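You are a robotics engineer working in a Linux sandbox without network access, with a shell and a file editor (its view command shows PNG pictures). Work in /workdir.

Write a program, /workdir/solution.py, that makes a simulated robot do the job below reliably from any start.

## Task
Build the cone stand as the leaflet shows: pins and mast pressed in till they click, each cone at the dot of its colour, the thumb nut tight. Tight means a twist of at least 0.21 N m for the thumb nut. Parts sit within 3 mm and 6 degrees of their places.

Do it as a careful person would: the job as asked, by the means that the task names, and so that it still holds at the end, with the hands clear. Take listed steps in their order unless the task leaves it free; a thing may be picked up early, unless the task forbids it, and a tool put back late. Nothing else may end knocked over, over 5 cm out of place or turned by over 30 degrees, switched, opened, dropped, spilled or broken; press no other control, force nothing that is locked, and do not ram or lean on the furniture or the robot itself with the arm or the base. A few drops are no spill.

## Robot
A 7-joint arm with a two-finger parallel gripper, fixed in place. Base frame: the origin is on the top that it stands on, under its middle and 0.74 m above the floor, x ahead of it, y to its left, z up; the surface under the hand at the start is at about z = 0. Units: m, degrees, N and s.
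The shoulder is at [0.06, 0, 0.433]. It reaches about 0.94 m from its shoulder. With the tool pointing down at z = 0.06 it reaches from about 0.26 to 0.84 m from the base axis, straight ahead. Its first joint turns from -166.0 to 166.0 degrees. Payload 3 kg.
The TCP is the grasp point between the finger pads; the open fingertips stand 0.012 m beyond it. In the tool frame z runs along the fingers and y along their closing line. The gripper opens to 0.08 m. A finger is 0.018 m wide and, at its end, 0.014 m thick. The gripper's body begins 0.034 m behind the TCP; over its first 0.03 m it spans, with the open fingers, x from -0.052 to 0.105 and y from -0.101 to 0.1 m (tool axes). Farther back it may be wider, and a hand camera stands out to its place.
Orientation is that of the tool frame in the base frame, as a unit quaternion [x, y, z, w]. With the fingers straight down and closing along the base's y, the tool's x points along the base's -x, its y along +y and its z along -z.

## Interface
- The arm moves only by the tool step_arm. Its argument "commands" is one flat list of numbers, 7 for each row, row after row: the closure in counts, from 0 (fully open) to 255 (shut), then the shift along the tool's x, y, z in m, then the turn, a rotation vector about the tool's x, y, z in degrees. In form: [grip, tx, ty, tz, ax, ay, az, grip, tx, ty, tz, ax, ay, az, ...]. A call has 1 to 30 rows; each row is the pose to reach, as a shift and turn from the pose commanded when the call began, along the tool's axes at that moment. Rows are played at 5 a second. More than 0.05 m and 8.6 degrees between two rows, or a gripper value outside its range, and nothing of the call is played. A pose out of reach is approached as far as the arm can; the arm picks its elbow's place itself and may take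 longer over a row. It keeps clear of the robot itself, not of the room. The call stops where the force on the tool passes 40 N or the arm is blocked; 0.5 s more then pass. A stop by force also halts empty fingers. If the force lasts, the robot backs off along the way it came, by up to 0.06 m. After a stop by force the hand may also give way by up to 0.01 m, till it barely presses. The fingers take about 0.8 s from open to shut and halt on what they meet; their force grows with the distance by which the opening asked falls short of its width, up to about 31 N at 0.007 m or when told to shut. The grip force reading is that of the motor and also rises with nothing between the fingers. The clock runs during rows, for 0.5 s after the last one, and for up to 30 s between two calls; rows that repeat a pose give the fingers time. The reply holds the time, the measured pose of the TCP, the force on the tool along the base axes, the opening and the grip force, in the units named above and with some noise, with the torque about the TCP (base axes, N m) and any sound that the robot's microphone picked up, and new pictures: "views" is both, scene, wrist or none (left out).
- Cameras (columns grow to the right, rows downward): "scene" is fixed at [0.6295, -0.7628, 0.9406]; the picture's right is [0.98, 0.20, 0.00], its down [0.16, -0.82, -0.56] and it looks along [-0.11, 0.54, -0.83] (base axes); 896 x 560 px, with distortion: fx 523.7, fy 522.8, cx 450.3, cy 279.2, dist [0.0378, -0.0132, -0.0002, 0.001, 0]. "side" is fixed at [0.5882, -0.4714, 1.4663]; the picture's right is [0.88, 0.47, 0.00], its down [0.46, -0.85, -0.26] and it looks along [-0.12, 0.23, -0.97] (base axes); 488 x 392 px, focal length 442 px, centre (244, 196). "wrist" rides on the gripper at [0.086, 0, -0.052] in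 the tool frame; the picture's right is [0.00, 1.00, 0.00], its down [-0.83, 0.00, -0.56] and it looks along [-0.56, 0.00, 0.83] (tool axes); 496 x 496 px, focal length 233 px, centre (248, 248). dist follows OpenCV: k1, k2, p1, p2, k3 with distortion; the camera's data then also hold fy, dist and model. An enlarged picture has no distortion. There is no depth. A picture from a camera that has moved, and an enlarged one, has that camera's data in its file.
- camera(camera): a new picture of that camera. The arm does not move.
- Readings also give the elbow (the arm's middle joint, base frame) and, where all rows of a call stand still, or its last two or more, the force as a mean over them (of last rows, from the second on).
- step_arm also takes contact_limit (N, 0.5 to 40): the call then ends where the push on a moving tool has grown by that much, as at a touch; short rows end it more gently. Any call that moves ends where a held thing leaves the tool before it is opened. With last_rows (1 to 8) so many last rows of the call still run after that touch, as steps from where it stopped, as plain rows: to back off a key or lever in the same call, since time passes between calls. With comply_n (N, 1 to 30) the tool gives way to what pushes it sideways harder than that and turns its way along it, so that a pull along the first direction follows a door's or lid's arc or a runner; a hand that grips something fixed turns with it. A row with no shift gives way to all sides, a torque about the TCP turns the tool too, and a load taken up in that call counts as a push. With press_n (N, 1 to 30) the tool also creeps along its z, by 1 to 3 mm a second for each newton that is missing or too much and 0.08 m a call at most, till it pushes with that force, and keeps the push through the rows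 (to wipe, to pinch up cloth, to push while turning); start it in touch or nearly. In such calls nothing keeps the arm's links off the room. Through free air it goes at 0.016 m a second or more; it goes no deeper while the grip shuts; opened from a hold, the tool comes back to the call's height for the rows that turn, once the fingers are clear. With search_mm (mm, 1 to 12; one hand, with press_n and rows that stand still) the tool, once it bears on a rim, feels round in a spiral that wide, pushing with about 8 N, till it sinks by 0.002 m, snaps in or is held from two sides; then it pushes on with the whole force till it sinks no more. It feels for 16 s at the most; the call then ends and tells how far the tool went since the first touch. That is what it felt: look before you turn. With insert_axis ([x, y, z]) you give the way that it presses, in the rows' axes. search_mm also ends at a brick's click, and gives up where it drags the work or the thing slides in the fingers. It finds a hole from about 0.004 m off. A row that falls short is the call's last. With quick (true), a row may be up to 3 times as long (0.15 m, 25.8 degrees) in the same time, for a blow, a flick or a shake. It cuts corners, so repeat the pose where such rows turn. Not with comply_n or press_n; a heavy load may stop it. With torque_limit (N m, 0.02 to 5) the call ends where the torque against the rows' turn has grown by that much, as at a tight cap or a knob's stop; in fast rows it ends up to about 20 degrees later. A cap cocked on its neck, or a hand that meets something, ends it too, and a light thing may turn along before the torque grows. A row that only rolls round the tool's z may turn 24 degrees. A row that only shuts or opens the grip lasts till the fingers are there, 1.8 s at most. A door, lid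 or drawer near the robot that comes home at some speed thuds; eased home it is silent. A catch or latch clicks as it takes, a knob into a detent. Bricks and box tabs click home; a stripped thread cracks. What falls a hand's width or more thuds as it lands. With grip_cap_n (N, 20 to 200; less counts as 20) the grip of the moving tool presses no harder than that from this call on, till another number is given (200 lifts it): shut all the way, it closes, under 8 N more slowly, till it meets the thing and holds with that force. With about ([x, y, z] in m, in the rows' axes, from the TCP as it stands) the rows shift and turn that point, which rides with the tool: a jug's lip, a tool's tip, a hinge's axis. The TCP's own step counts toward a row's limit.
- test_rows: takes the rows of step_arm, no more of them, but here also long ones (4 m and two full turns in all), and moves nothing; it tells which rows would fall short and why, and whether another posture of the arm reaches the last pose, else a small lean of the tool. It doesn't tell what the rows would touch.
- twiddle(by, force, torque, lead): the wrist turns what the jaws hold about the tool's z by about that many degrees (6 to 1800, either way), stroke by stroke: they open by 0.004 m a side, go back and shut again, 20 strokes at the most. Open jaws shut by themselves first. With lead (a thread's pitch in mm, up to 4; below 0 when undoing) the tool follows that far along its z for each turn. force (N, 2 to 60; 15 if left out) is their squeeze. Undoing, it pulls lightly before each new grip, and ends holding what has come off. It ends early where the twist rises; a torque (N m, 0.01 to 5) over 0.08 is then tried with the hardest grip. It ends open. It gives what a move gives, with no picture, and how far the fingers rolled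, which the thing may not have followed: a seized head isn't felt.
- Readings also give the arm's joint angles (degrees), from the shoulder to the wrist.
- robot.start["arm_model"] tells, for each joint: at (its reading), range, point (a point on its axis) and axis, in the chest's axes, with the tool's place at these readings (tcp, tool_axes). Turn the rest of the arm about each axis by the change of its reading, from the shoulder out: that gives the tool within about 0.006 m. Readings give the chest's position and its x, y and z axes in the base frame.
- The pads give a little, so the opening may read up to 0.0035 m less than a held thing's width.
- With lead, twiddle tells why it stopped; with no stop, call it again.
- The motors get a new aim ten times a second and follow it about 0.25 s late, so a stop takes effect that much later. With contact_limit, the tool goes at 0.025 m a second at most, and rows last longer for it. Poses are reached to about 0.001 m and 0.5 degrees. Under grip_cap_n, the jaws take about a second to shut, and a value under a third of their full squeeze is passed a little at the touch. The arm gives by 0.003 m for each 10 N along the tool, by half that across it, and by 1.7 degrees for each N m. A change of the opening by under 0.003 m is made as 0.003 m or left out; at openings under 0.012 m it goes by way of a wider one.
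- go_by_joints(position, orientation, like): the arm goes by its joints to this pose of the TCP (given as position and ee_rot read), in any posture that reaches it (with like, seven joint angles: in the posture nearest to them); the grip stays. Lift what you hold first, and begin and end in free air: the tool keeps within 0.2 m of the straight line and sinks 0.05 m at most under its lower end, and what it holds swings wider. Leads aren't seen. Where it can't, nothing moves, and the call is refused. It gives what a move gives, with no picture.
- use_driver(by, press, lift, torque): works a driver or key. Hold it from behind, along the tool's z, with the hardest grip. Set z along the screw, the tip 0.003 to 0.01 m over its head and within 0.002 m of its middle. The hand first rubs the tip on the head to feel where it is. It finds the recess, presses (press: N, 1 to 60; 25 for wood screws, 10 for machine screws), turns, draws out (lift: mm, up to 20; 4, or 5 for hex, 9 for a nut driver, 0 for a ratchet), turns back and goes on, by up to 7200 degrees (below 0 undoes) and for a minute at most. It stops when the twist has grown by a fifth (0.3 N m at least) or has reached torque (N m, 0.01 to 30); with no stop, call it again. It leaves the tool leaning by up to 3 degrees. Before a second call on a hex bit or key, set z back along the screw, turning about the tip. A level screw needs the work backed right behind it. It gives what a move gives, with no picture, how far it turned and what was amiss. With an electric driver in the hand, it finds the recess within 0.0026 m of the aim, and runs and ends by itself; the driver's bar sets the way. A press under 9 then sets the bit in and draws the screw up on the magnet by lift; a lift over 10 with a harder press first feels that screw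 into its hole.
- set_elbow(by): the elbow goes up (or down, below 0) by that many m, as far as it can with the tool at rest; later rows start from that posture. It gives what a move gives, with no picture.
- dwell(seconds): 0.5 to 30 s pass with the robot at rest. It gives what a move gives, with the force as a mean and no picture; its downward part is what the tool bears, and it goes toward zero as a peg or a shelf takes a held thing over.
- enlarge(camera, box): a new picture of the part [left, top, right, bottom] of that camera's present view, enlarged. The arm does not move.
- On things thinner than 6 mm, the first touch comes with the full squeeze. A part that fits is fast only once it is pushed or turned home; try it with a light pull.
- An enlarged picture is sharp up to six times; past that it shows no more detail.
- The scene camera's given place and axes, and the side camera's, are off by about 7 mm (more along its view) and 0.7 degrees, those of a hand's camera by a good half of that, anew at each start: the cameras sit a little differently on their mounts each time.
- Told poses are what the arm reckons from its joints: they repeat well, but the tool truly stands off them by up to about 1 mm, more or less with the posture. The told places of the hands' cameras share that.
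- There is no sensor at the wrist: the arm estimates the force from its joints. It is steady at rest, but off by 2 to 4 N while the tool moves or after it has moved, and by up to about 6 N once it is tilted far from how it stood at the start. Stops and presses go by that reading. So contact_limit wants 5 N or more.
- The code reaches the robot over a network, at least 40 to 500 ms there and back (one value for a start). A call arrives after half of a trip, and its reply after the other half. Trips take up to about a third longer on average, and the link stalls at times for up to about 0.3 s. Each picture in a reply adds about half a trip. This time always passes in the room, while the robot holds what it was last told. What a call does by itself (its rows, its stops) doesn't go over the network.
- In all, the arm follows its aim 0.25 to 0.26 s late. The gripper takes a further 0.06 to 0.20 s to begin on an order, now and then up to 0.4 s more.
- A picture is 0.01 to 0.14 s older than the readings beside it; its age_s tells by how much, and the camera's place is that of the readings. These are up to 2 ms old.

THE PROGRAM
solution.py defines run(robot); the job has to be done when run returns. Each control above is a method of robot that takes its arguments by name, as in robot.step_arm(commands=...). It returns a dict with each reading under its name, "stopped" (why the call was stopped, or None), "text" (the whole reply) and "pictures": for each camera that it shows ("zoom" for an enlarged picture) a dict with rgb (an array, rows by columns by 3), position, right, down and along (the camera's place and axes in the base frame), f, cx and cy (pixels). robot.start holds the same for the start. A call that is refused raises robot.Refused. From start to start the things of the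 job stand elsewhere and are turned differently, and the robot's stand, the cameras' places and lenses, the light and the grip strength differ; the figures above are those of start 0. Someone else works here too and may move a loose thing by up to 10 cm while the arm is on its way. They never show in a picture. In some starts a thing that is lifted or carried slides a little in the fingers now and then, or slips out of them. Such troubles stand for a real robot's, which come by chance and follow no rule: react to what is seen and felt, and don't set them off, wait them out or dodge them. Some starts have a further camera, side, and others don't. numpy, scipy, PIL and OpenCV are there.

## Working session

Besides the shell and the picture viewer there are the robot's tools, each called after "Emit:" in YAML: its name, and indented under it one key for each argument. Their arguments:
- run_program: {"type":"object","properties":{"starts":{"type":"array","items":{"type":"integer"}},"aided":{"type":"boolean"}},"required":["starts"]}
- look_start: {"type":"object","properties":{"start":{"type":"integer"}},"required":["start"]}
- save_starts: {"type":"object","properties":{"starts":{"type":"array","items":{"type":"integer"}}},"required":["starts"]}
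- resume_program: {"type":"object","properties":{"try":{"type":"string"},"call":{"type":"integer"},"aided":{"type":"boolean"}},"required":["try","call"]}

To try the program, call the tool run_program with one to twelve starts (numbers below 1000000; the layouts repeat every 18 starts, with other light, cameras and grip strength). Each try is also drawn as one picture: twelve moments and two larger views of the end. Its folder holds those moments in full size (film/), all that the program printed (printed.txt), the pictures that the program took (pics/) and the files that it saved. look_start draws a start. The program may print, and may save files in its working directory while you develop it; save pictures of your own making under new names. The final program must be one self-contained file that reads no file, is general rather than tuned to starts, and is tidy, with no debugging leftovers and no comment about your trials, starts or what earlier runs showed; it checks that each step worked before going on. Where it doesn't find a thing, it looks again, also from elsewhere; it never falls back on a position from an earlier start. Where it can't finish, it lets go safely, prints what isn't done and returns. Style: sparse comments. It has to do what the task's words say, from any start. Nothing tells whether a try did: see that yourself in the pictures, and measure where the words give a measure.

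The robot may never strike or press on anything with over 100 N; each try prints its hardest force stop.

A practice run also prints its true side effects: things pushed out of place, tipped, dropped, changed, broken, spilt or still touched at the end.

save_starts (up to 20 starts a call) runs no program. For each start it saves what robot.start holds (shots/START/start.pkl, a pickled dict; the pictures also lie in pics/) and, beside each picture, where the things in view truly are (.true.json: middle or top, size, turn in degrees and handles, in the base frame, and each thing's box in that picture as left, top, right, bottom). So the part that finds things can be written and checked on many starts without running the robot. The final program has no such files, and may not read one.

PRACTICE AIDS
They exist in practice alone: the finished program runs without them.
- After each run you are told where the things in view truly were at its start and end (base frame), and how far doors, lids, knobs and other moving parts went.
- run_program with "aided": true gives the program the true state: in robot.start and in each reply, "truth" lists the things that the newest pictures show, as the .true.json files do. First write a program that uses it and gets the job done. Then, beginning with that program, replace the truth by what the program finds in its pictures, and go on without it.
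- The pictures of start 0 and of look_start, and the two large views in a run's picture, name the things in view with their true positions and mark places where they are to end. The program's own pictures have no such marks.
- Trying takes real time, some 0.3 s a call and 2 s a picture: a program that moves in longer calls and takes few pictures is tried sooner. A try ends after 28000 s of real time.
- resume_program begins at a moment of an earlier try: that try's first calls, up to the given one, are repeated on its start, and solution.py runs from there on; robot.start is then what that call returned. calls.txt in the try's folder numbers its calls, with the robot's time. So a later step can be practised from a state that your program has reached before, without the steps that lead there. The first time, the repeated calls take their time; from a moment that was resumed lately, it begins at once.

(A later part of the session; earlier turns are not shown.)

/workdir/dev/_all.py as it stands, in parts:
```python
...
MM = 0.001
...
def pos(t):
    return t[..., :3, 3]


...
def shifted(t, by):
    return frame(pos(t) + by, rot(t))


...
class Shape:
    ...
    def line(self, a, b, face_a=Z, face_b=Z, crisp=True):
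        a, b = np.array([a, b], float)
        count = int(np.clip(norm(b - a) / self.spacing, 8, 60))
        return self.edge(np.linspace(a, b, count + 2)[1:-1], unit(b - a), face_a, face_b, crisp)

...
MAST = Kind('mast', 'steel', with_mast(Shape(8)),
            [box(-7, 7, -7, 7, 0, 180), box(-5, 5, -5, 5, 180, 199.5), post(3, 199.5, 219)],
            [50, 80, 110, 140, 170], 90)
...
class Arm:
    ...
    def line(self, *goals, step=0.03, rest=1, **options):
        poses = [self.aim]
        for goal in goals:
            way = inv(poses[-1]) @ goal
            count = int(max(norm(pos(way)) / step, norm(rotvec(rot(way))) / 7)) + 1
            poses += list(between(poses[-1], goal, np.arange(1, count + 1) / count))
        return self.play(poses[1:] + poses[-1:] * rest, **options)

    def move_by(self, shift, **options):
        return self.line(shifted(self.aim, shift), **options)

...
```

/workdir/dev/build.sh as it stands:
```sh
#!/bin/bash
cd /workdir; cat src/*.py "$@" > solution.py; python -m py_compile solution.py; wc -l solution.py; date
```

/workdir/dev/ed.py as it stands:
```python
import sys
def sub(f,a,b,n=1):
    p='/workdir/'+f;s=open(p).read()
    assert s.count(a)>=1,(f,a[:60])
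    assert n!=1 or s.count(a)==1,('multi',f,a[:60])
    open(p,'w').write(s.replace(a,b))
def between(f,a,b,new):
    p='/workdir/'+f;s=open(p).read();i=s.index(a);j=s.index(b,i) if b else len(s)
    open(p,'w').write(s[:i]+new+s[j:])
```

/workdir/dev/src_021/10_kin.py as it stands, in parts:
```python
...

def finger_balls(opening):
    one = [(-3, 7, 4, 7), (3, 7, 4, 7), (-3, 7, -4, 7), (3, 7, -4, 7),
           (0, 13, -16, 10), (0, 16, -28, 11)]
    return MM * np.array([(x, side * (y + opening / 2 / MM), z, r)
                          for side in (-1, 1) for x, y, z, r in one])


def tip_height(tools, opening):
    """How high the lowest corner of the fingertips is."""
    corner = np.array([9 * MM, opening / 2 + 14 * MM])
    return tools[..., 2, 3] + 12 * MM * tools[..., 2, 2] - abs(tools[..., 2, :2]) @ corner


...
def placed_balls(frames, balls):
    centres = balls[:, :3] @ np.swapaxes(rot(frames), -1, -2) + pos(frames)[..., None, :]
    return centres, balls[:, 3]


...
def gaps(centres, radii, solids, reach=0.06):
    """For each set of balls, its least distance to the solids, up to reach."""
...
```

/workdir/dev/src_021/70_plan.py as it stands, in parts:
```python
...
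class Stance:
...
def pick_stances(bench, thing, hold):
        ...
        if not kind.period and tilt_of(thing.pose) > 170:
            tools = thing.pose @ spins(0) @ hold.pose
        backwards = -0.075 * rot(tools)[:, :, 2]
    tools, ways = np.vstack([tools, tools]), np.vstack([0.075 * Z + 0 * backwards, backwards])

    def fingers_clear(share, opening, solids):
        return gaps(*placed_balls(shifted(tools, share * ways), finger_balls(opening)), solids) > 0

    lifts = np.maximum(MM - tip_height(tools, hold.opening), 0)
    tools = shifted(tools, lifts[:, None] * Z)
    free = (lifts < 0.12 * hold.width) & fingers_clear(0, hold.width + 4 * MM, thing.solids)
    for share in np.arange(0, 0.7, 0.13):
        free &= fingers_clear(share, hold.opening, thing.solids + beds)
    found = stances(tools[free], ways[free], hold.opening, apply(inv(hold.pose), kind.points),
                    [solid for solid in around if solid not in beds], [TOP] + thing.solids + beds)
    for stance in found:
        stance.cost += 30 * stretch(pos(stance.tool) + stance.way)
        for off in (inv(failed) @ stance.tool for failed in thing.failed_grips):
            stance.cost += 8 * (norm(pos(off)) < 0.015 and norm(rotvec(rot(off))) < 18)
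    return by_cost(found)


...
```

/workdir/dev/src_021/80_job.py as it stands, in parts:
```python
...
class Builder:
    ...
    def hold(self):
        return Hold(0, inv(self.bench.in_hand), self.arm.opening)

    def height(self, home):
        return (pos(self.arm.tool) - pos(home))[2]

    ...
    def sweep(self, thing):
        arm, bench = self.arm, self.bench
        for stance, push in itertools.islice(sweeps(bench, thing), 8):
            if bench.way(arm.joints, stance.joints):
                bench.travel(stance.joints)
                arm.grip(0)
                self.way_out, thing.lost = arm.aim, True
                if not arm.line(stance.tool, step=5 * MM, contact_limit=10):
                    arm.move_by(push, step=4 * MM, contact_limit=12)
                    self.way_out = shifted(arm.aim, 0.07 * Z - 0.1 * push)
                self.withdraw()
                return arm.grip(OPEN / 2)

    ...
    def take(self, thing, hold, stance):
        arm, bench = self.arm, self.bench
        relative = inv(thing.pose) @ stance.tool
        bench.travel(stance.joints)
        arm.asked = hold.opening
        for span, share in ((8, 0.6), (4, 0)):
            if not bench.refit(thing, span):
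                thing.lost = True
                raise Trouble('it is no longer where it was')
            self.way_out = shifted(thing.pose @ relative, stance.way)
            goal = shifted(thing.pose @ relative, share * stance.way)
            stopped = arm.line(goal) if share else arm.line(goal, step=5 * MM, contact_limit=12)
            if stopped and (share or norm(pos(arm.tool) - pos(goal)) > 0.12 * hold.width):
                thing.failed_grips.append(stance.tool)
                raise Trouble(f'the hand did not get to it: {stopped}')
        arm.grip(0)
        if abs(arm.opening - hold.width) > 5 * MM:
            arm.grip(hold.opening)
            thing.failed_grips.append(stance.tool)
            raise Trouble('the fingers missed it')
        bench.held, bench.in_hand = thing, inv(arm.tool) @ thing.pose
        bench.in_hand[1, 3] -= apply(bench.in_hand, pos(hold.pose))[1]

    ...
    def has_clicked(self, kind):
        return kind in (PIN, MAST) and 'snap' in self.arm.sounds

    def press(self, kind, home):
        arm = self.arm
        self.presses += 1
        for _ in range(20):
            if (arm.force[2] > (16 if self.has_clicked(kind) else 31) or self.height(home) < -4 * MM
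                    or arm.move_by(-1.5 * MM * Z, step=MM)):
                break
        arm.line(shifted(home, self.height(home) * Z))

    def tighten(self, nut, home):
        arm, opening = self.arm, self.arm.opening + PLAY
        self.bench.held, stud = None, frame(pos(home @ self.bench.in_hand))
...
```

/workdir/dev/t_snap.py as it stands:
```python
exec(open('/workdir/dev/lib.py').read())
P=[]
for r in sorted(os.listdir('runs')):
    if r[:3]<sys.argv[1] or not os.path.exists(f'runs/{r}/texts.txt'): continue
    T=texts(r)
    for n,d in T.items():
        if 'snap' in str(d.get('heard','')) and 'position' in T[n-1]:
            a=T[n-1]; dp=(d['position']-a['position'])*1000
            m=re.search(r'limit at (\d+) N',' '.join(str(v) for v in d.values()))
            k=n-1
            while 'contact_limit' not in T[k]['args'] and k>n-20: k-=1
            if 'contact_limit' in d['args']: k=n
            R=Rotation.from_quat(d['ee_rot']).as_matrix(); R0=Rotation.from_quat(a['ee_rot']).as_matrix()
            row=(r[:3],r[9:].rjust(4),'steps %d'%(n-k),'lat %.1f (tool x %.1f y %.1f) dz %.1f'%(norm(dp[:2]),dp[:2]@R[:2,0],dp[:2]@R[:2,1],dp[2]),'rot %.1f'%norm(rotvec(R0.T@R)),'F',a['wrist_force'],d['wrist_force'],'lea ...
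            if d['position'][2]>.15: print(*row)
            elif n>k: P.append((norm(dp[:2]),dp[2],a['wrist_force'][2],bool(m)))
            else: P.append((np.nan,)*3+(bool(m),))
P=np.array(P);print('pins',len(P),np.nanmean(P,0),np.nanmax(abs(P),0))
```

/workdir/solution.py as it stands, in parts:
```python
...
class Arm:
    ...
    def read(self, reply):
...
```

```bash
cd /workdir && cat > /tmp/e.py <<'E'
import sys; sys.path.insert(0,'/workdir/dev')
from ed import *
between('src/10_kin.py','''

def finger_balls(opening):''','def tip_height','''FINGER_BALLS = [(-3, 7, 4, 7), (3, 7, 4, 7), (-3, 7, -4, 7), (3, 7, -4, 7),
                (0, 13, -16, 10), (0, 16, -28, 11)]
TIP_CORNERS = [(x, y, 11, 0) for x in (-10, 0, 10) for y in (0, 15)]


def finger_balls(opening, balls=FINGER_BALLS):
    return MM * np.array([(x, side * (y + opening / 2 / MM), z, r)
                          for side in (-1, 1) for x, y, z, r in balls])


''')
between('src/70_plan.py','    def fingers_clear(','    lifts = np.maximum','''    def fingers_clear(share, balls, solids):
        return gaps(*placed_balls(shifted(tools, share * ways), balls), solids) > 0

''')
sub('src/70_plan.py','''    free = (lifts < 0.12 * hold.width) & fingers_clear(0, hold.width + 4 * MM, thing.solids)
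''','''    free = lifts < 0.12 * hold.width
    free &= fingers_clear(0, finger_balls(hold.width + 4 * MM), thing.solids)
''')
sub('src/70_plan.py','''        free &= fingers_clear(share, hold.opening, thing.solids + beds)
''','''        free &= fingers_clear(share, finger_balls(hold.opening), thing.solids + beds)
        free &= fingers_clear(share, finger_balls(hold.opening, TIP_CORNERS), beds)
''')
sub('src/80_job.py','arm.line(goal, step=5 * MM, contact_limit=12)','arm.line(goal, step=3 * MM, contact_limit=12)')
sub('src/80_job.py','arm.line(stance.tool, step=5 * MM, contact_limit=10)','arm.line(stance.tool, step=3 * MM, contact_limit=10)')
between('src/80_job.py','    def press(self','        arm.line(shifted(home, self.height(home) * Z))','''    def press(self, kind, home):
        """Presses a rod in. The mast is kept from leaning, as it jerks upright when it clicks."""
        arm, touch = self.arm, pos(self.arm.tool)
        self.presses += 1
        for _ in range(20):
            clicked = self.has_clicked(kind)
            drift = np.clip(pos(arm.tool) - touch, -0.6 * MM, 0.6 * MM) * (1, 1, 0)
            if (arm.force[2] > (16 if clicked else 31) or self.height(home) < -4 * MM
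                    or arm.move_by(-1.5 * MM * Z - drift * (kind is MAST and not clicked), step=MM)):
                break
''')
E
python /tmp/e.py; sed -n 28,45p src/10_kin.py; awk 'length>100{print FILENAME": "FNR}' src/*.py; python dev/t_fall.py "range(100)" > /tmp/fall.txt 2>&1; grep -c '!' /tmp/fall.txt
```

```text
    + [(0, y, -104, 30) for y in np.linspace(-76, 76, 7)]
    + [(x, y, z, 10) for x in (-13, 13) for y in (-93, 93) for z in (-60, -76, -92)]
    + [(0, 88, -125, 18)]
    + [(-42, y, z, 13) for y in (-9, 9) for z in (-60, -81)]
    + [(94, 0, -64, 22), (70, 0, -77, 12), (54, 0, -85, 12), (38, 0, -92, 12)])
FINGER_BALLS = [(-3, 7, 4, 7), (3, 7, 4, 7), (-3, 7, -4, 7), (3, 7, -4, 7),
                (0, 13, -16, 10), (0, 16, -28, 11)]
TIP_CORNERS = [(x, y, 11, 0) for x in (-10, 0, 10) for y in (0, 15)]


def finger_balls(opening, balls=FINGER_BALLS):
    return MM * np.array([(x, side * (y + opening / 2 / MM), z, r)
                          for side in (-1, 1) for x, y, z, r in balls])


def tip_height(tools, opening):
    """How high the lowest corner of the fingertips is."""
    corner = np.array([9 * MM, opening / 2 + 14 * MM])
src/80_job.py: 266
11
```

```bash
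cd /workdir && cat > /tmp/e.py <<'E'
import sys; sys.path.insert(0,'/workdir/dev')
from ed import *
between('src/80_job.py','''            drift = np.clip(pos(arm.tool) - touch''','        arm.line(shifted(home, self.height(home) * Z))','''            drift = (pos(arm.tool) - touch) * (1, 1, 0) * (kind is MAST and not clicked)
            if (arm.force[2] > (16 if clicked else 31) or self.height(home) < -4 * MM
                    or arm.move_by(-1.5 * MM * Z - drift.clip(-0.6 * MM, 0.6 * MM), step=MM)):
                break
''')
E
python /tmp/e.py; grep '!' /tmp/fall.txt | cut -c1-130; python dev/t_map.py "[$(grep '!' /tmp/fall.txt | awk '{printf "%s,",$1}')]"
```

```text
 15 14 wash t0 [0.45 0.27 0.01] NONE![0.45 0.27 0.01] 10s
 18 14 wash t0 [ 0.5  -0.16  0.01] NONE![ 0.5  -0.16  0.01] 3s
 26 13 thre t0 [0.55 0.3  0.02] aside-red () NONE![0.56 0.26 0.01] 24s
 33 14 wash t0 [0.41 0.33 0.01] NONE![0.41 0.33 0.01] 3s
 35 1 pin t90 [0.41 0.43 0.  ] NONE![0.41 0.48 0.  ] 9s
 36 6 seat t127 [ 0.56 -0.23  0.03] NONE![ 0.55 -0.23  0.03] 4s
 39 15 thum t0 [ 0.22 -0.58  0.02] NONE![ 0.22 -0.58  0.01] 3s
 54 4 seat t127 [ 0.44 -0.08  0.03] sweep NONE![ 0.49 -0.13  0.03] 6s
 64 8 yell t93 [0.89 0.33 0.02] NONE![0.86 0.28 0.03] 7s
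 81 0 pin t90 [ 0.63 -0.18  0.  ] NONE![ 0.67 -0.22  0.  ] 5s
 99 15 thum t0 [ 0.52 -0.23  0.02] NONE![ 0.52 -0.23  0.01] 5s
```

View /workdir/v/a.png

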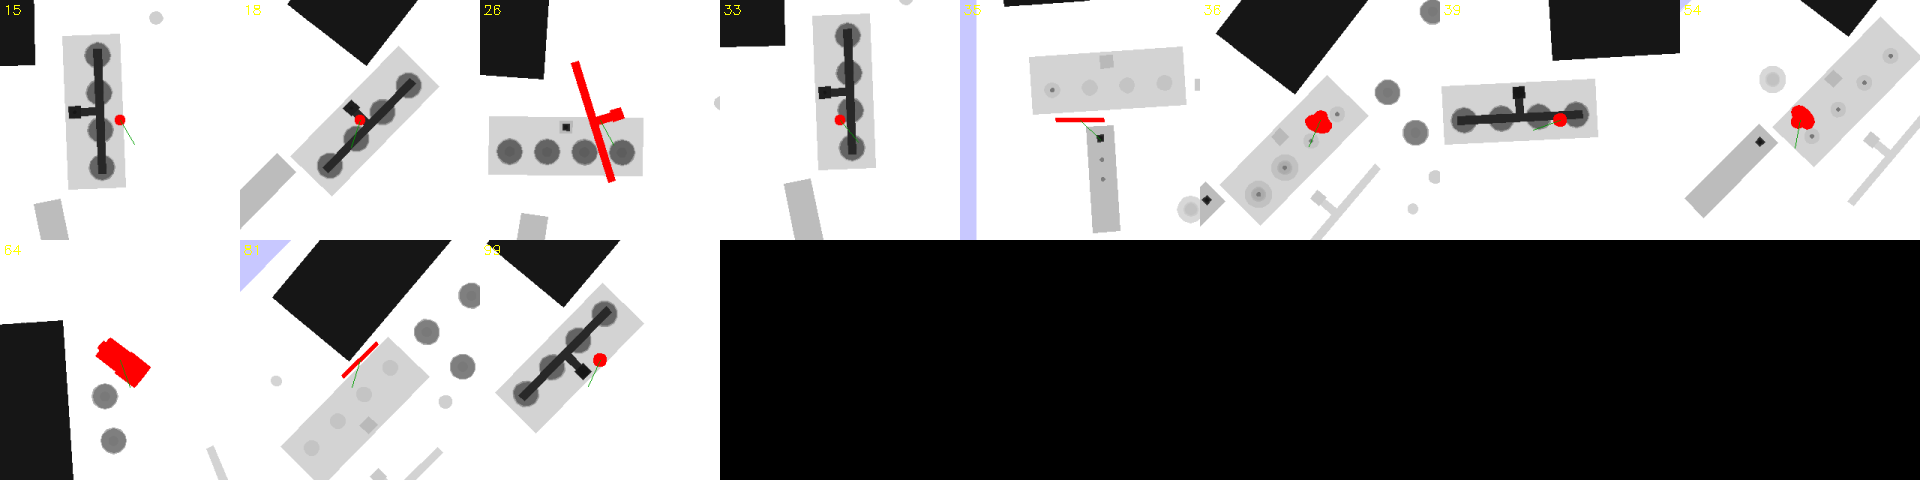

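```bash
cd /workdir && dev/build.sh dev/x_log.py && python -c "import ast;ast.parse(open('solution.py').read())"
```

```text
2380 solution.py
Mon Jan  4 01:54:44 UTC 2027
```

Emit:
run_program:
  starts: [1119,1297,1316,1337,1357,1376,1399,1418,1438,1452]

```text
start 1119: the program ran to its end; ended at 1018 s after 594 calls; force stops 0; side effects: none; picture: runs/022_start1119/film.png
truly, at the start (base frame, m): cone stand base middle [0.24, -0.492, 0.019], turned -87.0 degrees; cone seat middle [0.217, 0.07, 0.014], turned -81.0 degrees; yellow overlock cone middle [0.059, -0.825, 0.055], turned 56.0 degrees; cone seat middle [0.01, -0.166, 0.014], turned -62.0 degrees; green overlock cone middle [-0.023, -0.557, 0.055], turned 166.0 degrees; cone seat middle [0.363, -0.275, 0.014], turned 176.0 degrees; red overlock cone middle [0.188, -0.849, 0.055], turned 105.0 degrees; cone seat middle [0.102, -0.242, 0.014], turned -177.0 degrees; blue overlock cone middle [0.124, -0.722, 0.055], turned -76.0 degrees; thread guide middle [0.016, -0.362, 0.01], turned 19.0 degrees; thick washer middle [0.252, -0.741, 0.004], turned -16.0 degrees; spool pin middle [0.2, -0.062, 0.055], turned -71.0 degrees; spool pin middle [0.212, -0.1, 0.055], turned -71.0 degrees; spool pin middle [0.225, -0.138, 0.055], turned -71.0 degrees; spool pin middle [0.238, -0.176, 0.055], turned -71.0 degrees; square mast middle [0.252, -0.219, 0.115], turned -71.0 degrees
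truly, at the end (base frame, m): cone stand base middle [0.24, -0.492, 0.019], turned -87.0 degrees; cone seat middle [0.233, -0.61, 0.04], turned -152.0 degrees; yellow overlock cone middle [0.222, -0.376, 0.085], turned -136.0 degrees; cone seat middle [0.222, -0.377, 0.04], turned 16.0 degrees; green overlock cone middle [0.226, -0.455, 0.085], turned 93.0 degrees; cone seat middle [0.226, -0.454, 0.04], turned 98.0 degrees; red overlock cone middle [0.23, -0.532, 0.085], turned -28.0 degrees; cone seat middle [0.229, -0.532, 0.04], turned 58.0 degrees; blue overlock cone middle [0.233, -0.611, 0.085], turned 91.0 degrees; thread guide middle [0.256, -0.492, 0.2], turned -87.0 degrees; thick washer middle [0.28, -0.491, 0.214], turned 92.0 degrees; spool pin middle [0.222, -0.376, 0.06], turned -115.0 degrees; spool pin middle [0.226, -0.454, 0.06], turned -115.0 degrees; spool pin middle [0.23, -0.532, 0.06], turned -163.0 degrees; spool pin middle [0.234, -0.61, 0.06], turned 108.0 degrees; square mast middle [0.28, -0.49, 0.12], turned -87.0 degrees
586 The stand is built; the thumb nut bore a twist of 0.29 N m.

start 1297: the program ran to its end; ended at 1220 s after 725 calls; force stops 0; side effects: none; picture: runs/022_start1297/film.png
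truly, at the start (base frame, m): cone stand base middle [0.509, 0.335, 0.019], turned 13.0 degrees; cone seat middle [0.197, 0.172, 0.014], turned 19.0 degrees; yellow overlock cone middle [0.801, 0.227, 0.055], turned 2.0 degrees; cone seat middle [0.318, 0.598, 0.014], turned 153.0 degrees; green overlock cone middle [0.677, 0.144, 0.055], turned 71.0 degrees; cone seat middle [-0.01, 0.38, 0.014], turned -42.0 degrees; red overlock cone middle [0.816, 0.346, 0.055], turned 142.0 degrees; cone seat middle [0.258, 0.277, 0.014], turned -49.0 degrees; blue overlock cone middle [0.729, 0.365, 0.055], turned -169.0 degrees; thread guide middle [0.425, 0.125, 0.01], turned -29.0 degrees; thick washer middle [0.757, 0.167, 0.004], turned 44.0 degrees; spool pin middle [0.129, 0.391, 0.055], turned -2.0 degrees; spool pin middle [0.169, 0.39, 0.055], turned -2.0 degrees; spool pin middle [0.209, 0.389, 0.055], turned -2.0 degrees; spool pin middle [0.249, 0.387, 0.055], turned -2.0 degrees; square mast middle [0.294, 0.386, 0.115], turned -2.0 degrees
truly, at the end (base frame, m): cone stand base middle [0.509, 0.335, 0.019], turned 13.0 degrees; cone seat middle [0.398, 0.297, 0.04], turned -95.0 degrees; yellow overlock cone middle [0.399, 0.297, 0.085], turned -150.0 degrees; cone seat middle [0.474, 0.314, 0.04], turned 128.0 degrees; green overlock cone middle [0.475, 0.315, 0.085], turned 99.0 degrees; cone seat middle [0.626, 0.35, 0.04], turned 100.0 degrees; red overlock cone middle [0.551, 0.333, 0.085], turned -69.0 degrees; cone seat middle [0.55, 0.332, 0.04], turned -66.0 degrees; blue overlock cone middle [0.627, 0.35, 0.085], turned -20.0 degrees; thread guide middle [0.506, 0.351, 0.2], turned 13.0 degrees; thick washer middle [0.5, 0.375, 0.214], turned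 -179.0 degrees; spool pin middle [0.398, 0.297, 0.06], turned 132.0 degrees; spool pin middle [0.474, 0.314, 0.06], turned -33.0 degrees; spool pin middle [0.55, 0.332, 0.06], turned 51.0 degrees; spool pin middle [0.626, 0.35, 0.06], turned 94.0 degrees; square mast middle [0.5, 0.374, 0.12], turned -77.0 degrees
194 pin: the arm was stopped on its way: the held thing left the tool; the commanded pose is n
356 seat: the arm was stopped on its way: the held thing left the tool; the commanded pose is 
532 mast: the arm was stopped on its way: the held thing left the tool; the commanded pose is 
723 The stand is built; the thumb nut bore a twist of 0.35 N m.

start 1316: the program ran to its end; ended at 1076 s after 600 calls; force stops 0; side effects: none; picture: runs/022_start1316/film.png
truly, at the start (base frame, m): cone stand base middle [0.491, 0.487, 0.019], turned 83.0 degrees; cone seat middle [0.35, 0.214, 0.014], turned -67.0 degrees; yellow overlock cone middle [0.744, 0.039, 0.055], turned 41.0 degrees; cone seat middle [0.343, 0.072, 0.014], turned 179.0 degrees; green overlock cone middle [0.654, 0.308, 0.055], turned -57.0 degrees; cone seat middle [0.207, 0.069, 0.014], turned 107.0 degrees; red overlock cone middle [0.829, 0.244, 0.055], turned -68.0 degrees; cone seat middle [0.149, 0.36, 0.014], turned -4.0 degrees; blue overlock cone middle [0.792, 0.336, 0.055], turned -9.0 degrees; thread guide middle [0.535, 0.148, 0.01], turned 101.0 degrees; thick washer middle [0.365, 0.148, 0.004], turned -81.0 degrees; spool pin middle [0.159, 0.53, 0.055], turned -23.0 degrees; spool pin middle [0.196, 0.514, 0.055], turned -23.0 degrees; spool pin middle [0.233, 0.498, 0.055], turned -23.0 degrees; spool pin middle [0.269, 0.483, 0.055], turned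 -23.0 degrees; square mast middle [0.311, 0.465, 0.115], turned -23.0 degrees
truly, at the end (base frame, m): cone stand base middle [0.491, 0.487, 0.019], turned 83.0 degrees; cone seat middle [0.499, 0.447, 0.04], turned 29.0 degrees; yellow overlock cone middle [0.49, 0.37, 0.085], turned 50.0 degrees; cone seat middle [0.508, 0.525, 0.04], turned -91.0 degrees; green overlock cone middle [0.499, 0.448, 0.085], turned 11.0 degrees; cone seat middle [0.49, 0.37, 0.04], turned 32.0 degrees; red overlock cone middle [0.508, 0.525, 0.085], turned 107.0 degrees; cone seat middle [0.516, 0.602, 0.04], turned -157.0 degrees; blue overlock cone middle [0.517, 0.602, 0.085], turned 37.0 degrees; thread guide middle [0.475, 0.489, 0.2], turned 83.0 degrees; thick washer middle [0.451, 0.492, 0.214], turned -28.0 degrees; spool pin middle [0.49, 0.369, 0.06], turned -141.0 degrees; spool pin middle [0.499, 0.447, 0.06], turned -143.0 degrees; square mast middle [0.451, 0.492, 0.12], turned -7.0 degrees; thumb nut middle [0.451, 0.492, 0.225], turned 93.0 degrees; leaflet middle [0.842, 0.531, 0.133], turned 3.0 degrees
246 seat: it is no longer where it was
598 The stand is built; the thumb nut bore a twist of 0.38 N m.

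start 1337: the program ran to its end; ended at 1152 s after 782 calls; force stops 0; side effects: none; picture: runs/022_start1337/film.png
truly, at the start (base frame, m): cone stand base middle [0.543, -0.156, 0.019], turned -44.0 degrees; cone seat middle [0.272, 0.01, 0.014], turned -68.0 degrees; yellow overlock cone middle [0.638, -0.504, 0.055], turned -171.0 degrees; cone seat middle [0.204, -0.145, 0.014], turned -59.0 degrees; green overlock cone middle [0.707, -0.41, 0.055], turned -110.0 degrees; cone seat middle [0.601, 0.02, 0.014], turned 117.0 degrees; red overlock cone middle [0.726, -0.563, 0.055], turned 70.0 degrees; cone seat middle [0.348, -0.049, 0.014], turned 151.0 degrees; blue overlock cone middle [0.736, -0.296, 0.055], turned -142.0 degrees; thread guide middle [0.336, -0.308, 0.01], turned 74.0 degrees; thick washer middle [0.803, -0.373, 0.004], turned -114.0 degrees; spool pin middle [0.293, 0.174, 0.055], turned -27.0 degrees; spool pin middle [0.329, 0.156, 0.055], turned -27.0 degrees; spool pin middle [0.364, 0.138, 0.055], turned -27.0 degrees; spool pin middle [0.4, 0.12, 0.055], turned -27.0 degrees; square mast middle [0.44, 0.099, 0.115], turned -27.0 degrees
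truly, at the end (base frame, m): cone stand base middle [0.543, -0.156, 0.019], turned -44.0 degrees; cone seat middle [0.562, -0.192, 0.04], turned 92.0 degrees; yellow overlock cone middle [0.45, -0.083, 0.085], turned -10.0 degrees; cone seat middle [0.45, -0.084, 0.04], turned 93.0 degrees; green overlock cone middle [0.506, -0.138, 0.085], turned 91.0 degrees; cone seat middle [0.619, -0.246, 0.04], turned -66.0 degrees; red overlock cone middle [0.563, -0.193, 0.085], turned -94.0 degrees; cone seat middle [0.506, -0.138, 0.04], turned 143.0 degrees; blue overlock cone middle [0.619, -0.246, 0.085], turned -99.0 degrees; thread guide middle [0.554, -0.145, 0.2], turned -44.0 degrees; thick washer middle [0.815, -0.515, 0.004], turned -7.0 degrees; spool pin middle [0.45, -0.084, 0.06], turned 166.0 degrees; spool pin middle [0.506, -0.138, 0.06], turned -47.0 degrees; spool pin middle [0.563, -0.192, 0.06], turned -6.0 degrees; square mast middle [0.57, -0.127, 0.12], turned 136.0 degrees; thumb nut middle [0.589, -0.424, 0.007], turned 64.0 degrees
306 seat: it is no longer where it was
464 blue cone: the arm was stopped on its way: the held thing left the tool; the commanded pos
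506 blue cone: the arm was stopped on its way: the held thing left the tool; the commanded pos
654 washer: there was no room to grip it
658 washer: there was no room to grip it
662 washer: there was no room to grip it
693 washer: there was no room to grip it
697 washer: there was no room to grip it
701 washer: there was no room to grip it
705 washer: there was no room to grip it
736 washer: there was no room to grip it
740 washer: there was no room to grip it
744 washer: there was no room to grip it
748 washer: there was no room to grip it
779 washer: there was no room to grip it
780 Not finished: the washer could not be fitted. Still to be fitted: washer, thumb nut.

start 1357: the program ran to its end; ended at 1114 s after 634 calls; force stops 0; side effects: none; picture: runs/022_start1357/film.png
truly, at the start (base frame, m): cone stand base middle [0.569, -0.127, 0.019], turned -44.0 degrees; cone seat middle [0.217, 0.042, 0.014], turned -9.0 degrees; yellow overlock cone middle [0.626, -0.51, 0.055], turned -22.0 degrees; cone seat middle [0.234, -0.22, 0.014], turned -115.0 degrees; green overlock cone middle [0.708, -0.436, 0.055], turned -173.0 degrees; cone seat middle [0.292, -0.051, 0.014], turned -146.0 degrees; red overlock cone middle [0.843, -0.36, 0.055], turned -173.0 degrees; cone seat middle [0.321, -0.16, 0.014], turned -94.0 degrees; blue overlock cone middle [0.615, -0.35, 0.055], turned -64.0 degrees; thread guide middle [0.366, -0.318, 0.01], turned -111.0 degrees; thick washer middle [0.482, -0.427, 0.004], turned -51.0 degrees; spool pin middle [0.334, 0.218, 0.055], turned -69.0 degrees; spool pin middle [0.348, 0.181, 0.055], turned -69.0 degrees; spool pin middle [0.362, 0.143, 0.055], turned -69.0 degrees; spool pin middle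 [0.376, 0.106, 0.055], turned -69.0 degrees; square mast middle [0.392, 0.064, 0.115], turned -69.0 degrees
truly, at the end (base frame, m): cone stand base middle [0.569, -0.127, 0.019], turned -44.0 degrees; cone seat middle [0.532, -0.109, 0.04], turned -10.0 degrees; yellow overlock cone middle [0.477, -0.054, 0.085], turned 144.0 degrees; cone seat middle [0.588, -0.163, 0.04], turned 156.0 degrees; green overlock cone middle [0.532, -0.109, 0.085], turned -7.0 degrees; cone seat middle [0.476, -0.055, 0.04], turned -47.0 degrees; red overlock cone middle [0.589, -0.163, 0.085], turned 24.0 degrees; cone seat middle [0.645, -0.217, 0.04], turned -41.0 degrees; blue overlock cone middle [0.645, -0.217, 0.085], turned -168.0 degrees; thread guide middle [0.58, -0.116, 0.2], turned -44.0 degrees; thick washer middle [0.597, -0.098, 0.214], turned -22.0 degrees; spool pin middle [0.476, -0.055, 0.06], turned 158.0 degrees; spool pin middle [0.532, -0.109, 0.06], turned -91.0 degrees; spool pin middle [0.588, -0.163, 0.06], turned -81.0 degrees; spool pin middle [0.644, -0.217, 0.06], turned 150.0 degrees; square mast middle [0.596, -0.098, 0.12], turned -133.0 degrees
308 seat: the fingers missed it
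632 The stand is built; the thumb nut bore a twist of 0.32 N m.

start 1376: the program ran to its end; ended at 1032 s after 596 calls; force stops 0; side effects: none; picture: runs/022_start1376/film.png
truly, at the start (base frame, m): cone stand base middle [0.496, 0.365, 0.019], turned -91.0 degrees; cone seat middle [0.259, 0.051, 0.014], turned -125.0 degrees; yellow overlock cone middle [0.902, 0.203, 0.055], turned 55.0 degrees; cone seat middle [0.343, 0.256, 0.014], turned 129.0 degrees; green overlock cone middle [0.701, 0.018, 0.055], turned 32.0 degrees; cone seat middle [0.432, 0.046, 0.014], turned 126.0 degrees; red overlock cone middle [0.736, 0.196, 0.055], turned -42.0 degrees; cone seat middle [0.221, 0.225, 0.014], turned 61.0 degrees; blue overlock cone middle [0.626, 0.301, 0.055], turned 42.0 degrees; thread guide middle [0.48, 0.146, 0.01], turned 0.0 degrees; thick washer middle [0.523, 0.02, 0.004], turned -11.0 degrees; spool pin middle [0.165, 0.459, 0.055], turned -9.0 degrees; spool pin middle [0.205, 0.453, 0.055], turned -9.0 degrees; spool pin middle [0.244, 0.447, 0.055], turned -9.0 degrees; spool pin middle [0.284, 0.441, 0.055], turned -9.0 degrees; square mast middle [0.328, 0.434, 0.115], turned -9.0 degrees
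truly, at the end (base frame, m): cone stand base middle [0.496, 0.365, 0.019], turned -91.0 degrees; cone seat middle [0.484, 0.404, 0.04], turned 166.0 degrees; yellow overlock cone middle [0.486, 0.482, 0.085], turned -140.0 degrees; cone seat middle [0.483, 0.326, 0.04], turned 151.0 degrees; green overlock cone middle [0.484, 0.405, 0.085], turned 136.0 degrees; cone seat middle [0.483, 0.248, 0.04], turned 119.0 degrees; red overlock cone middle [0.484, 0.326, 0.085], turned -142.0 degrees; cone seat middle [0.485, 0.483, 0.04], turned 49.0 degrees; blue overlock cone middle [0.483, 0.249, 0.085], turned 23.0 degrees; thread guide middle [0.512, 0.365, 0.2], turned -91.0 degrees; thick washer middle [0.537, 0.364, 0.214], turned 161.0 degrees; spool pin middle [0.485, 0.482, 0.06], turned 180.0 degrees; spool pin middle [0.485, 0.404, 0.06], turned 127.0 degrees; spool pin middle [0.484, 0.326, 0.06], turned 51.0 degrees; spool pin middle [0.483, 0.248, 0.06], turned 90.0 degrees; square mast middle [0.536, 0.365, 0.12], turned 0.0 degrees
594 The stand is built; the thumb nut bore a twist of 0.28 N m.

start 1399: the program ran to its end; ended at 1049 s after 581 calls; force stops 0; side effects: none; picture: runs/022_start1399/film.png
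truly, at the start (base frame, m): cone stand base middle [0.275, -0.4, 0.019], turned -90.0 degrees; cone seat middle [0.055, -0.164, 0.014], turned 98.0 degrees; yellow overlock cone middle [-0.014, -0.746, 0.055], turned 118.0 degrees; cone seat middle [0.536, -0.003, 0.014], turned 84.0 degrees; green overlock cone middle [0.164, -0.691, 0.055], turned 78.0 degrees; cone seat middle [0.53, -0.209, 0.014], turned -100.0 degrees; red overlock cone middle [0.328, -0.803, 0.055], turned 63.0 degrees; cone seat middle [0.386, -0.352, 0.014], turned 103.0 degrees; blue overlock cone middle [0.314, -0.683, 0.055], turned 101.0 degrees; thread guide middle [0.154, -0.338, 0.01], turned -95.0 degrees; thick washer middle [0.297, -0.607, 0.004], turned -68.0 degrees; spool pin middle [0.257, -0.021, 0.055], turned -75.0 degrees; spool pin middle [0.267, -0.059, 0.055], turned -75.0 degrees; spool pin middle [0.278, -0.098, 0.055], turned -75.0 degrees; spool pin middle [0.288, -0.137, 0.055], turned -75.0 degrees; square mast middle [0.299, -0.18, 0.115], turned -75.0 degrees
truly, at the end (base frame, m): cone stand base middle [0.275, -0.4, 0.019], turned -90.0 degrees; cone seat middle [0.263, -0.283, 0.04], turned 24.0 degrees; yellow overlock cone middle [0.263, -0.283, 0.085], turned -17.0 degrees; cone seat middle [0.263, -0.439, 0.04], turned 54.0 degrees; green overlock cone middle [0.263, -0.361, 0.085], turned 153.0 degrees; cone seat middle [0.263, -0.361, 0.04], turned -160.0 degrees; red overlock cone middle [0.262, -0.439, 0.085], turned -139.0 degrees; cone seat middle [0.263, -0.517, 0.04], turned -1.0 degrees; blue overlock cone middle [0.263, -0.517, 0.085], turned 176.0 degrees; thread guide middle [0.291, -0.4, 0.2], turned -90.0 degrees; thick washer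 middle [0.316, -0.4, 0.214], turned -16.0 degrees; spool pin middle [0.263, -0.283, 0.06], turned -129.0 degrees; spool pin middle [0.263, -0.361, 0.06], turned 18.0 degrees; spool pin middle [0.263, -0.439, 0.06], turned 77.0 degrees; spool pin middle [0.263, -0.517, 0.06], turned 168.0 degrees; square mast middle [0.315, -0.4, 0.12], turned -90.0 degrees
576 The stand is built; the thumb nut bore a twist of 0.52 N m.

start 1418: the program ran to its end; ended at 1038 s after 613 calls; force stops 0; side effects: none; picture: runs/022_start1418/film.png
truly, at the start (base frame, m): cone stand base middle [0.538, 0.283, 0.019], turned 1.0 degrees; cone seat middle [0.262, 0.469, 0.014], turned 160.0 degrees; yellow overlock cone middle [0.912, 0.131, 0.055], turned -82.0 degrees; cone seat middle [0.411, 0.402, 0.014], turned -50.0 degrees; green overlock cone middle [0.778, 0.203, 0.055], turned 46.0 degrees; cone seat middle [0.198, 0.207, 0.014], turned -116.0 degrees; red overlock cone middle [0.885, 0.273, 0.055], turned -121.0 degrees; cone seat middle [0.332, -0.038, 0.014], turned -29.0 degrees; blue overlock cone middle [0.79, 0.304, 0.055], turned 134.0 degrees; thread guide middle [0.504, 0.135, 0.01], turned -13.0 degrees; thick washer middle [0.69, 0.106, 0.004], turned -118.0 degrees; spool pin middle [0.067, 0.336, 0.055], turned 1.0 degrees; spool pin middle [0.107, 0.337, 0.055], turned 1.0 degrees; spool pin middle [0.147, 0.337, 0.055], turned 1.0 degrees; spool pin middle [0.187, 0.338, 0.055], turned 1.0 degrees; square mast middle [0.232, 0.339, 0.115], turned 1.0 degrees
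truly, at the end (base frame, m): cone stand base middle [0.538, 0.283, 0.019], turned 1.0 degrees; cone seat middle [0.499, 0.271, 0.04], turned -57.0 degrees; yellow overlock cone middle [0.421, 0.269, 0.085], turned 113.0 degrees; cone seat middle [0.577, 0.272, 0.04], turned -56.0 degrees; green overlock cone middle [0.499, 0.271, 0.085], turned 176.0 degrees; cone seat middle [0.421, 0.269, 0.04], turned -2.0 degrees; red overlock cone middle [0.577, 0.272, 0.085], turned 53.0 degrees; cone seat middle [0.655, 0.273, 0.04], turned -43.0 degrees; blue overlock cone middle [0.655, 0.273, 0.085], turned -61.0 degrees; thread guide middle [0.538, 0.299, 0.2], turned 1.0 degrees; thick washer middle [0.537, 0.324, 0.214], turned 122.0 degrees; spool pin middle [0.421, 0.269, 0.06], turned -142.0 degrees; spool pin middle [0.499, 0.27, 0.06], turned -36.0 degrees; spool pin middle [0.577, 0.272, 0.06], turned -36.0 degrees; spool pin middle [0.655, 0.274, 0.06], turned -164.0 degrees; square mast middle [0.537, 0.323, 0.12], turned 1.0 degrees
611 The stand is built; the thumb nut bore a twist of 0.35 N m.

start 1438: the program ran to its end; ended at 2218 s after 1543 calls; force stops 0; side effects: none; picture: runs/022_start1438/film.png
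truly, at the start (base frame, m): cone stand base middle [0.527, 0.275, 0.019], turned 0.0 degrees; cone seat middle [0.17, 0.095, 0.014], turned -32.0 degrees; yellow overlock cone middle [0.857, 0.119, 0.055], turned -159.0 degrees; cone seat middle [0.397, 0.491, 0.014], turned -69.0 degrees; green overlock cone middle [0.763, 0.095, 0.055], turned -14.0 degrees; cone seat middle [0.243, 0.527, 0.014], turned 96.0 degrees; red overlock cone middle [0.883, 0.277, 0.055], turned -20.0 degrees; cone seat middle [0.242, 0.199, 0.014], turned 168.0 degrees; blue overlock cone middle [0.754, 0.209, 0.055], turned -131.0 degrees; thread guide middle [0.364, 0.033, 0.01], turned -164.0 degrees; thick washer middle [0.472, 0.465, 0.004], turned 38.0 degrees; spool pin middle [0.076, 0.329, 0.055], turned -5.0 degrees; spool pin middle [0.116, 0.325, 0.055], turned -5.0 degrees; spool pin middle [0.156, 0.321, 0.055], turned -5.0 degrees; spool pin middle [0.196, 0.318, 0.055], turned -5.0 degrees; square mast middle [0.241, 0.313, 0.115], turned -5.0 degrees
truly, at the end (base frame, m): cone stand base middle [0.527, 0.275, 0.019], turned 0.0 degrees; cone seat middle [0.122, 0.173, 0.014], turned -37.0 degrees; yellow overlock cone middle [0.857, 0.119, 0.055], turned -159.0 degrees; cone seat middle [0.397, 0.491, 0.014], turned -69.0 degrees; green overlock cone middle [0.763, 0.095, 0.055], turned -14.0 degrees; cone seat middle [0.243, 0.527, 0.014], turned 96.0 degrees; red overlock cone middle [0.883, 0.277, 0.055], turned -20.0 degrees; cone seat middle [0.242, 0.199, 0.014], turned 168.0 degrees; blue overlock cone middle [0.754, 0.209, 0.055], turned -131.0 degrees; thread guide middle [0.364, 0.033, 0.01], turned -164.0 degrees; thick washer middle [0.472,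 0.465, 0.004], turned 38.0 degrees; spool pin middle [0.41, 0.263, 0.06], turned -121.0 degrees; spool pin middle [0.488, 0.263, 0.06], turned -13.0 degrees; spool pin middle [0.566, 0.263, 0.06], turned -61.0 degrees; spool pin middle [0.644, 0.263, 0.06], turned -128.0 degrees; square mast middle [0.241, 0.313, 0.115], turned -5.0 degrees
212 seat: it is no longer where it was
454 seat: the seat is nowhere to be seen
696 seat: the seat is nowhere to be seen
939 seat: the seat is nowhere to be seen
1002 seat: there was no room to grip it
1006 seat: there was no room to grip it
1010 seat: there was no room to grip it
1255 seat: the seat is nowhere to be seen
1290 seat: there was no room to grip it
1294 seat: there was no room to grip it
1298 seat: there was no room to grip it
1540 seat: the seat is nowhere to be seen
1541 Not finished: the seat could not be fitted. Still to be fitted: seat, seat, seat, seat, ye

start 1452: the program ran to its end; ended at 1013 s after 573 calls; force stops 0; side effects: none; picture: runs/022_start1452/film.png
truly, at the start (base frame, m): cone stand base middle [0.353, -0.29, 0.019], turned -49.0 degrees; cone seat middle [0.115, -0.253, 0.014], turned 51.0 degrees; yellow overlock cone middle [0.472, -0.732, 0.055], turned 31.0 degrees; cone seat middle [0.034, -0.215, 0.014], turned -164.0 degrees; green overlock cone middle [0.223, -0.659, 0.055], turned -5.0 degrees; cone seat middle [-0.058, -0.326, 0.014], turned -164.0 degrees; red overlock cone middle [0.669, -0.585, 0.055], turned 23.0 degrees; cone seat middle [0.18, -0.127, 0.014], turned 157.0 degrees; blue overlock cone middle [0.468, -0.494, 0.055], turned 178.0 degrees; thread guide middle [0.255, -0.377, 0.01], turned -43.0 degrees; thick washer middle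 [0.115, -0.457, 0.004], turned -151.0 degrees; spool pin middle [0.233, 0.125, 0.055], turned -79.0 degrees; spool pin middle [0.241, 0.086, 0.055], turned -79.0 degrees; spool pin middle [0.248, 0.047, 0.055], turned -79.0 degrees; spool pin middle [0.256, 0.008, 0.055], turned -79.0 degrees; square mast middle [0.265, -0.037, 0.115], turned -79.0 degrees
truly, at the end (base frame, m): cone stand base middle [0.353, -0.29, 0.019], turned -49.0 degrees; cone seat middle [0.319, -0.268, 0.04], turned 61.0 degrees; yellow overlock cone middle [0.267, -0.209, 0.085], turned -137.0 degrees; cone seat middle [0.37, -0.327, 0.04], turned -146.0 degrees; green overlock cone middle [0.319, -0.268, 0.085], turned 126.0 degrees; cone seat middle [0.42, -0.386, 0.04], turned -123.0 degrees; red overlock cone middle [0.37, -0.327, 0.085], turned -146.0 degrees; cone seat middle [0.267, -0.208, 0.04], turned -147.0 degrees; blue overlock cone middle [0.42, -0.386, 0.085], turned -21.0 degrees; thread guide middle [0.365, -0.279, 0.2], turned -50.0 degrees; thick washer middle [0.384, -0.263, 0.214], turned 77.0 degrees; spool pin middle [0.268, -0.209, 0.06], turned 170.0 degrees; spool pin middle [0.318, -0.268, 0.06], turned 138.0 degrees; spool pin middle [0.369, -0.327, 0.06], turned 176.0 degrees; spool pin middle [0.42, -0.386, 0.06], turned -144.0 degrees; square mast middle [0.383, -0.264, 0.12], turned -140.0 degrees
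569 The stand is built; the thumb nut bore a twist of 0.26 N m.
```

```bash
cd /workdir && cp -r src dev/src_022; python dev/t_snap.py 022 | cut -c1-100; grep -E "PRINT|TAKE|FOUND|SEEK|SWEEP" runs/022_start1337/log.txt | awk '$1<=660' | cut -c1-150 | grep -v -E "pin|seat"; grep -E "PRINT|TAKE|FOUND|SEEK|SWEEP" runs/022_start1438/log.txt | awk '$1>=200 && $1<1010' | cut -c1-120
```

```text
022 1119 steps 4 lat 1.1 (tool x 0.9 y -0.6) dz -1.1 rot 0.2 F [-3.1  2.2 13.3] [-1.6  2.8 14.4] lea
022 1297 steps 7 lat 0.7 (tool x -0.7 y 0.0) dz -0.9 rot 0.1 F [-0.9  1.2 16.2] [-3.1 -0.9 20.3] lea
022 1316 steps 5 lat 1.1 (tool x 0.8 y -0.8) dz -1.5 rot 0.2 F [ 0.3 -1.6 12.6] [-4.2 -5.9 12.9] lea
022 1337 steps 8 lat 1.3 (tool x -0.8 y 1.0) dz -1.1 rot 0.1 F [-0.2  0.8 20.8] [-2.   0.3 21.9] lea
022 1357 steps 4 lat 1.6 (tool x 1.3 y -0.7) dz -0.7 rot 0.2 F [-1.3  1.1 14.7] [-3.2  0.7 15.7] lea
022 1376 steps 6 lat 0.8 (tool x -0.6 y 0.6) dz -1.2 rot 0.2 F [-0.9  0.  20.5] [-3.4 -2.  22.1] lea
022 1399 steps 5 lat 0.1 (tool x -0.1 y -0.1) dz -0.9 rot 0.1 F [ 1.4  0.8 11. ] [ 0.7  1.6 13.7] le
022 1418 steps 4 lat 1.2 (tool x 0.1 y -1.2) dz -1.1 rot 0.2 F [-0.2 -0.3 14.5] [-2.4 -2.9 17.8] lea
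022 1452 steps 4 lat 1.0 (tool x -0.2 y 1.0) dz -0.6 rot 0.1 F [-1.   2.7 21. ] [-3.4  2.5 24.4] lea
pins 40 [ 0.283  -1.4857  8.3857  0.    ] [ 0.6083  3.1    12.      0.    ]
 372 TAKE yellow cone [ 638.19 -503.29    0.  ] lean -8 slant 8 cost 1.8
 400 TAKE green cone [ 707.29 -409.09    0.  ] lean -8 slant 8 cost 1.7
 427 TAKE red cone [ 726.15 -562.26    0.  ] lean -32 slant 32 cost 4.3
 454 TAKE blue cone [ 736.25 -295.16    0.  ] lean -8 slant 8 cost 1.5
 464 PRINT blue cone: the arm was stopped on its way: the held thing left the tool; the commanded pose is now the measured one
 466 SEEK blue cone [ 693.58 -322.4   151.1 ]
 493 FOUND blue cone [ 825.13 -339.77   24.48] tilt 93
 496 TAKE blue cone [ 766.49 -339.91   27.55] lean -93 slant 22 cost 9.0
 506 PRINT blue cone: the arm was stopped on its way: the held thing left the tool; the commanded pose is now the measured one
 508 SEEK blue cone [ 574.31 -498.24   87.2 ]
 535 FOUND blue cone [ 648.36 -485.3    24.48] tilt 93
 539 SEEK washer [ 803.01 -371.92    0.  ]
 566 FOUND washer [ 814.83 -514.41    4.  ] tilt 0
 566 TAKE blue cone [ 600.26 -518.84   27.55] lean 83 slant 16 cost 4.6
 593 TAKE mast [439.63  99.96   5.  ] lean 0 slant 0 cost 1.3
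 628 TAKE thread guide [ 312.26 -301.01    0.  ] lean 0 slant 0 cost 0.9
 654 SWEEP washer [ 814.83 -514.41    4.  ]
 654 PRINT washer: there was no room to grip it
 658 SWEEP washer [ 814.83 -514.41    4.  ]
 658 PRINT washer: there was no room to grip it
 209 TAKE seat [170.13  95.62   0.  ] lean 52 slant 52 cost 2.9
 212 PRINT seat: it is no longer where it was
 213 SEEK seat [170.13  95.62   0.  ]
 454 PRINT seat: the seat is nowhere to be seen
 455 SEEK seat [170.13  95.62   0.  ]
 696 PRINT seat: the seat is nowhere to be seen
 697 SEEK seat [170.13  95.62   0.  ]
 939 PRINT seat: the seat is nowhere to be seen
 940 SEEK seat [170.13  95.62   0.  ]
 997 FOUND seat [101.52   0.67  30.11] tilt 88
1002 SWEEP seat [101.52   0.67  30.11]
1002 PRINT seat: there was no room to grip it
1006 SWEEP seat [101.52   0.67  30.11]
1006 PRINT seat: there was no room to grip it
```

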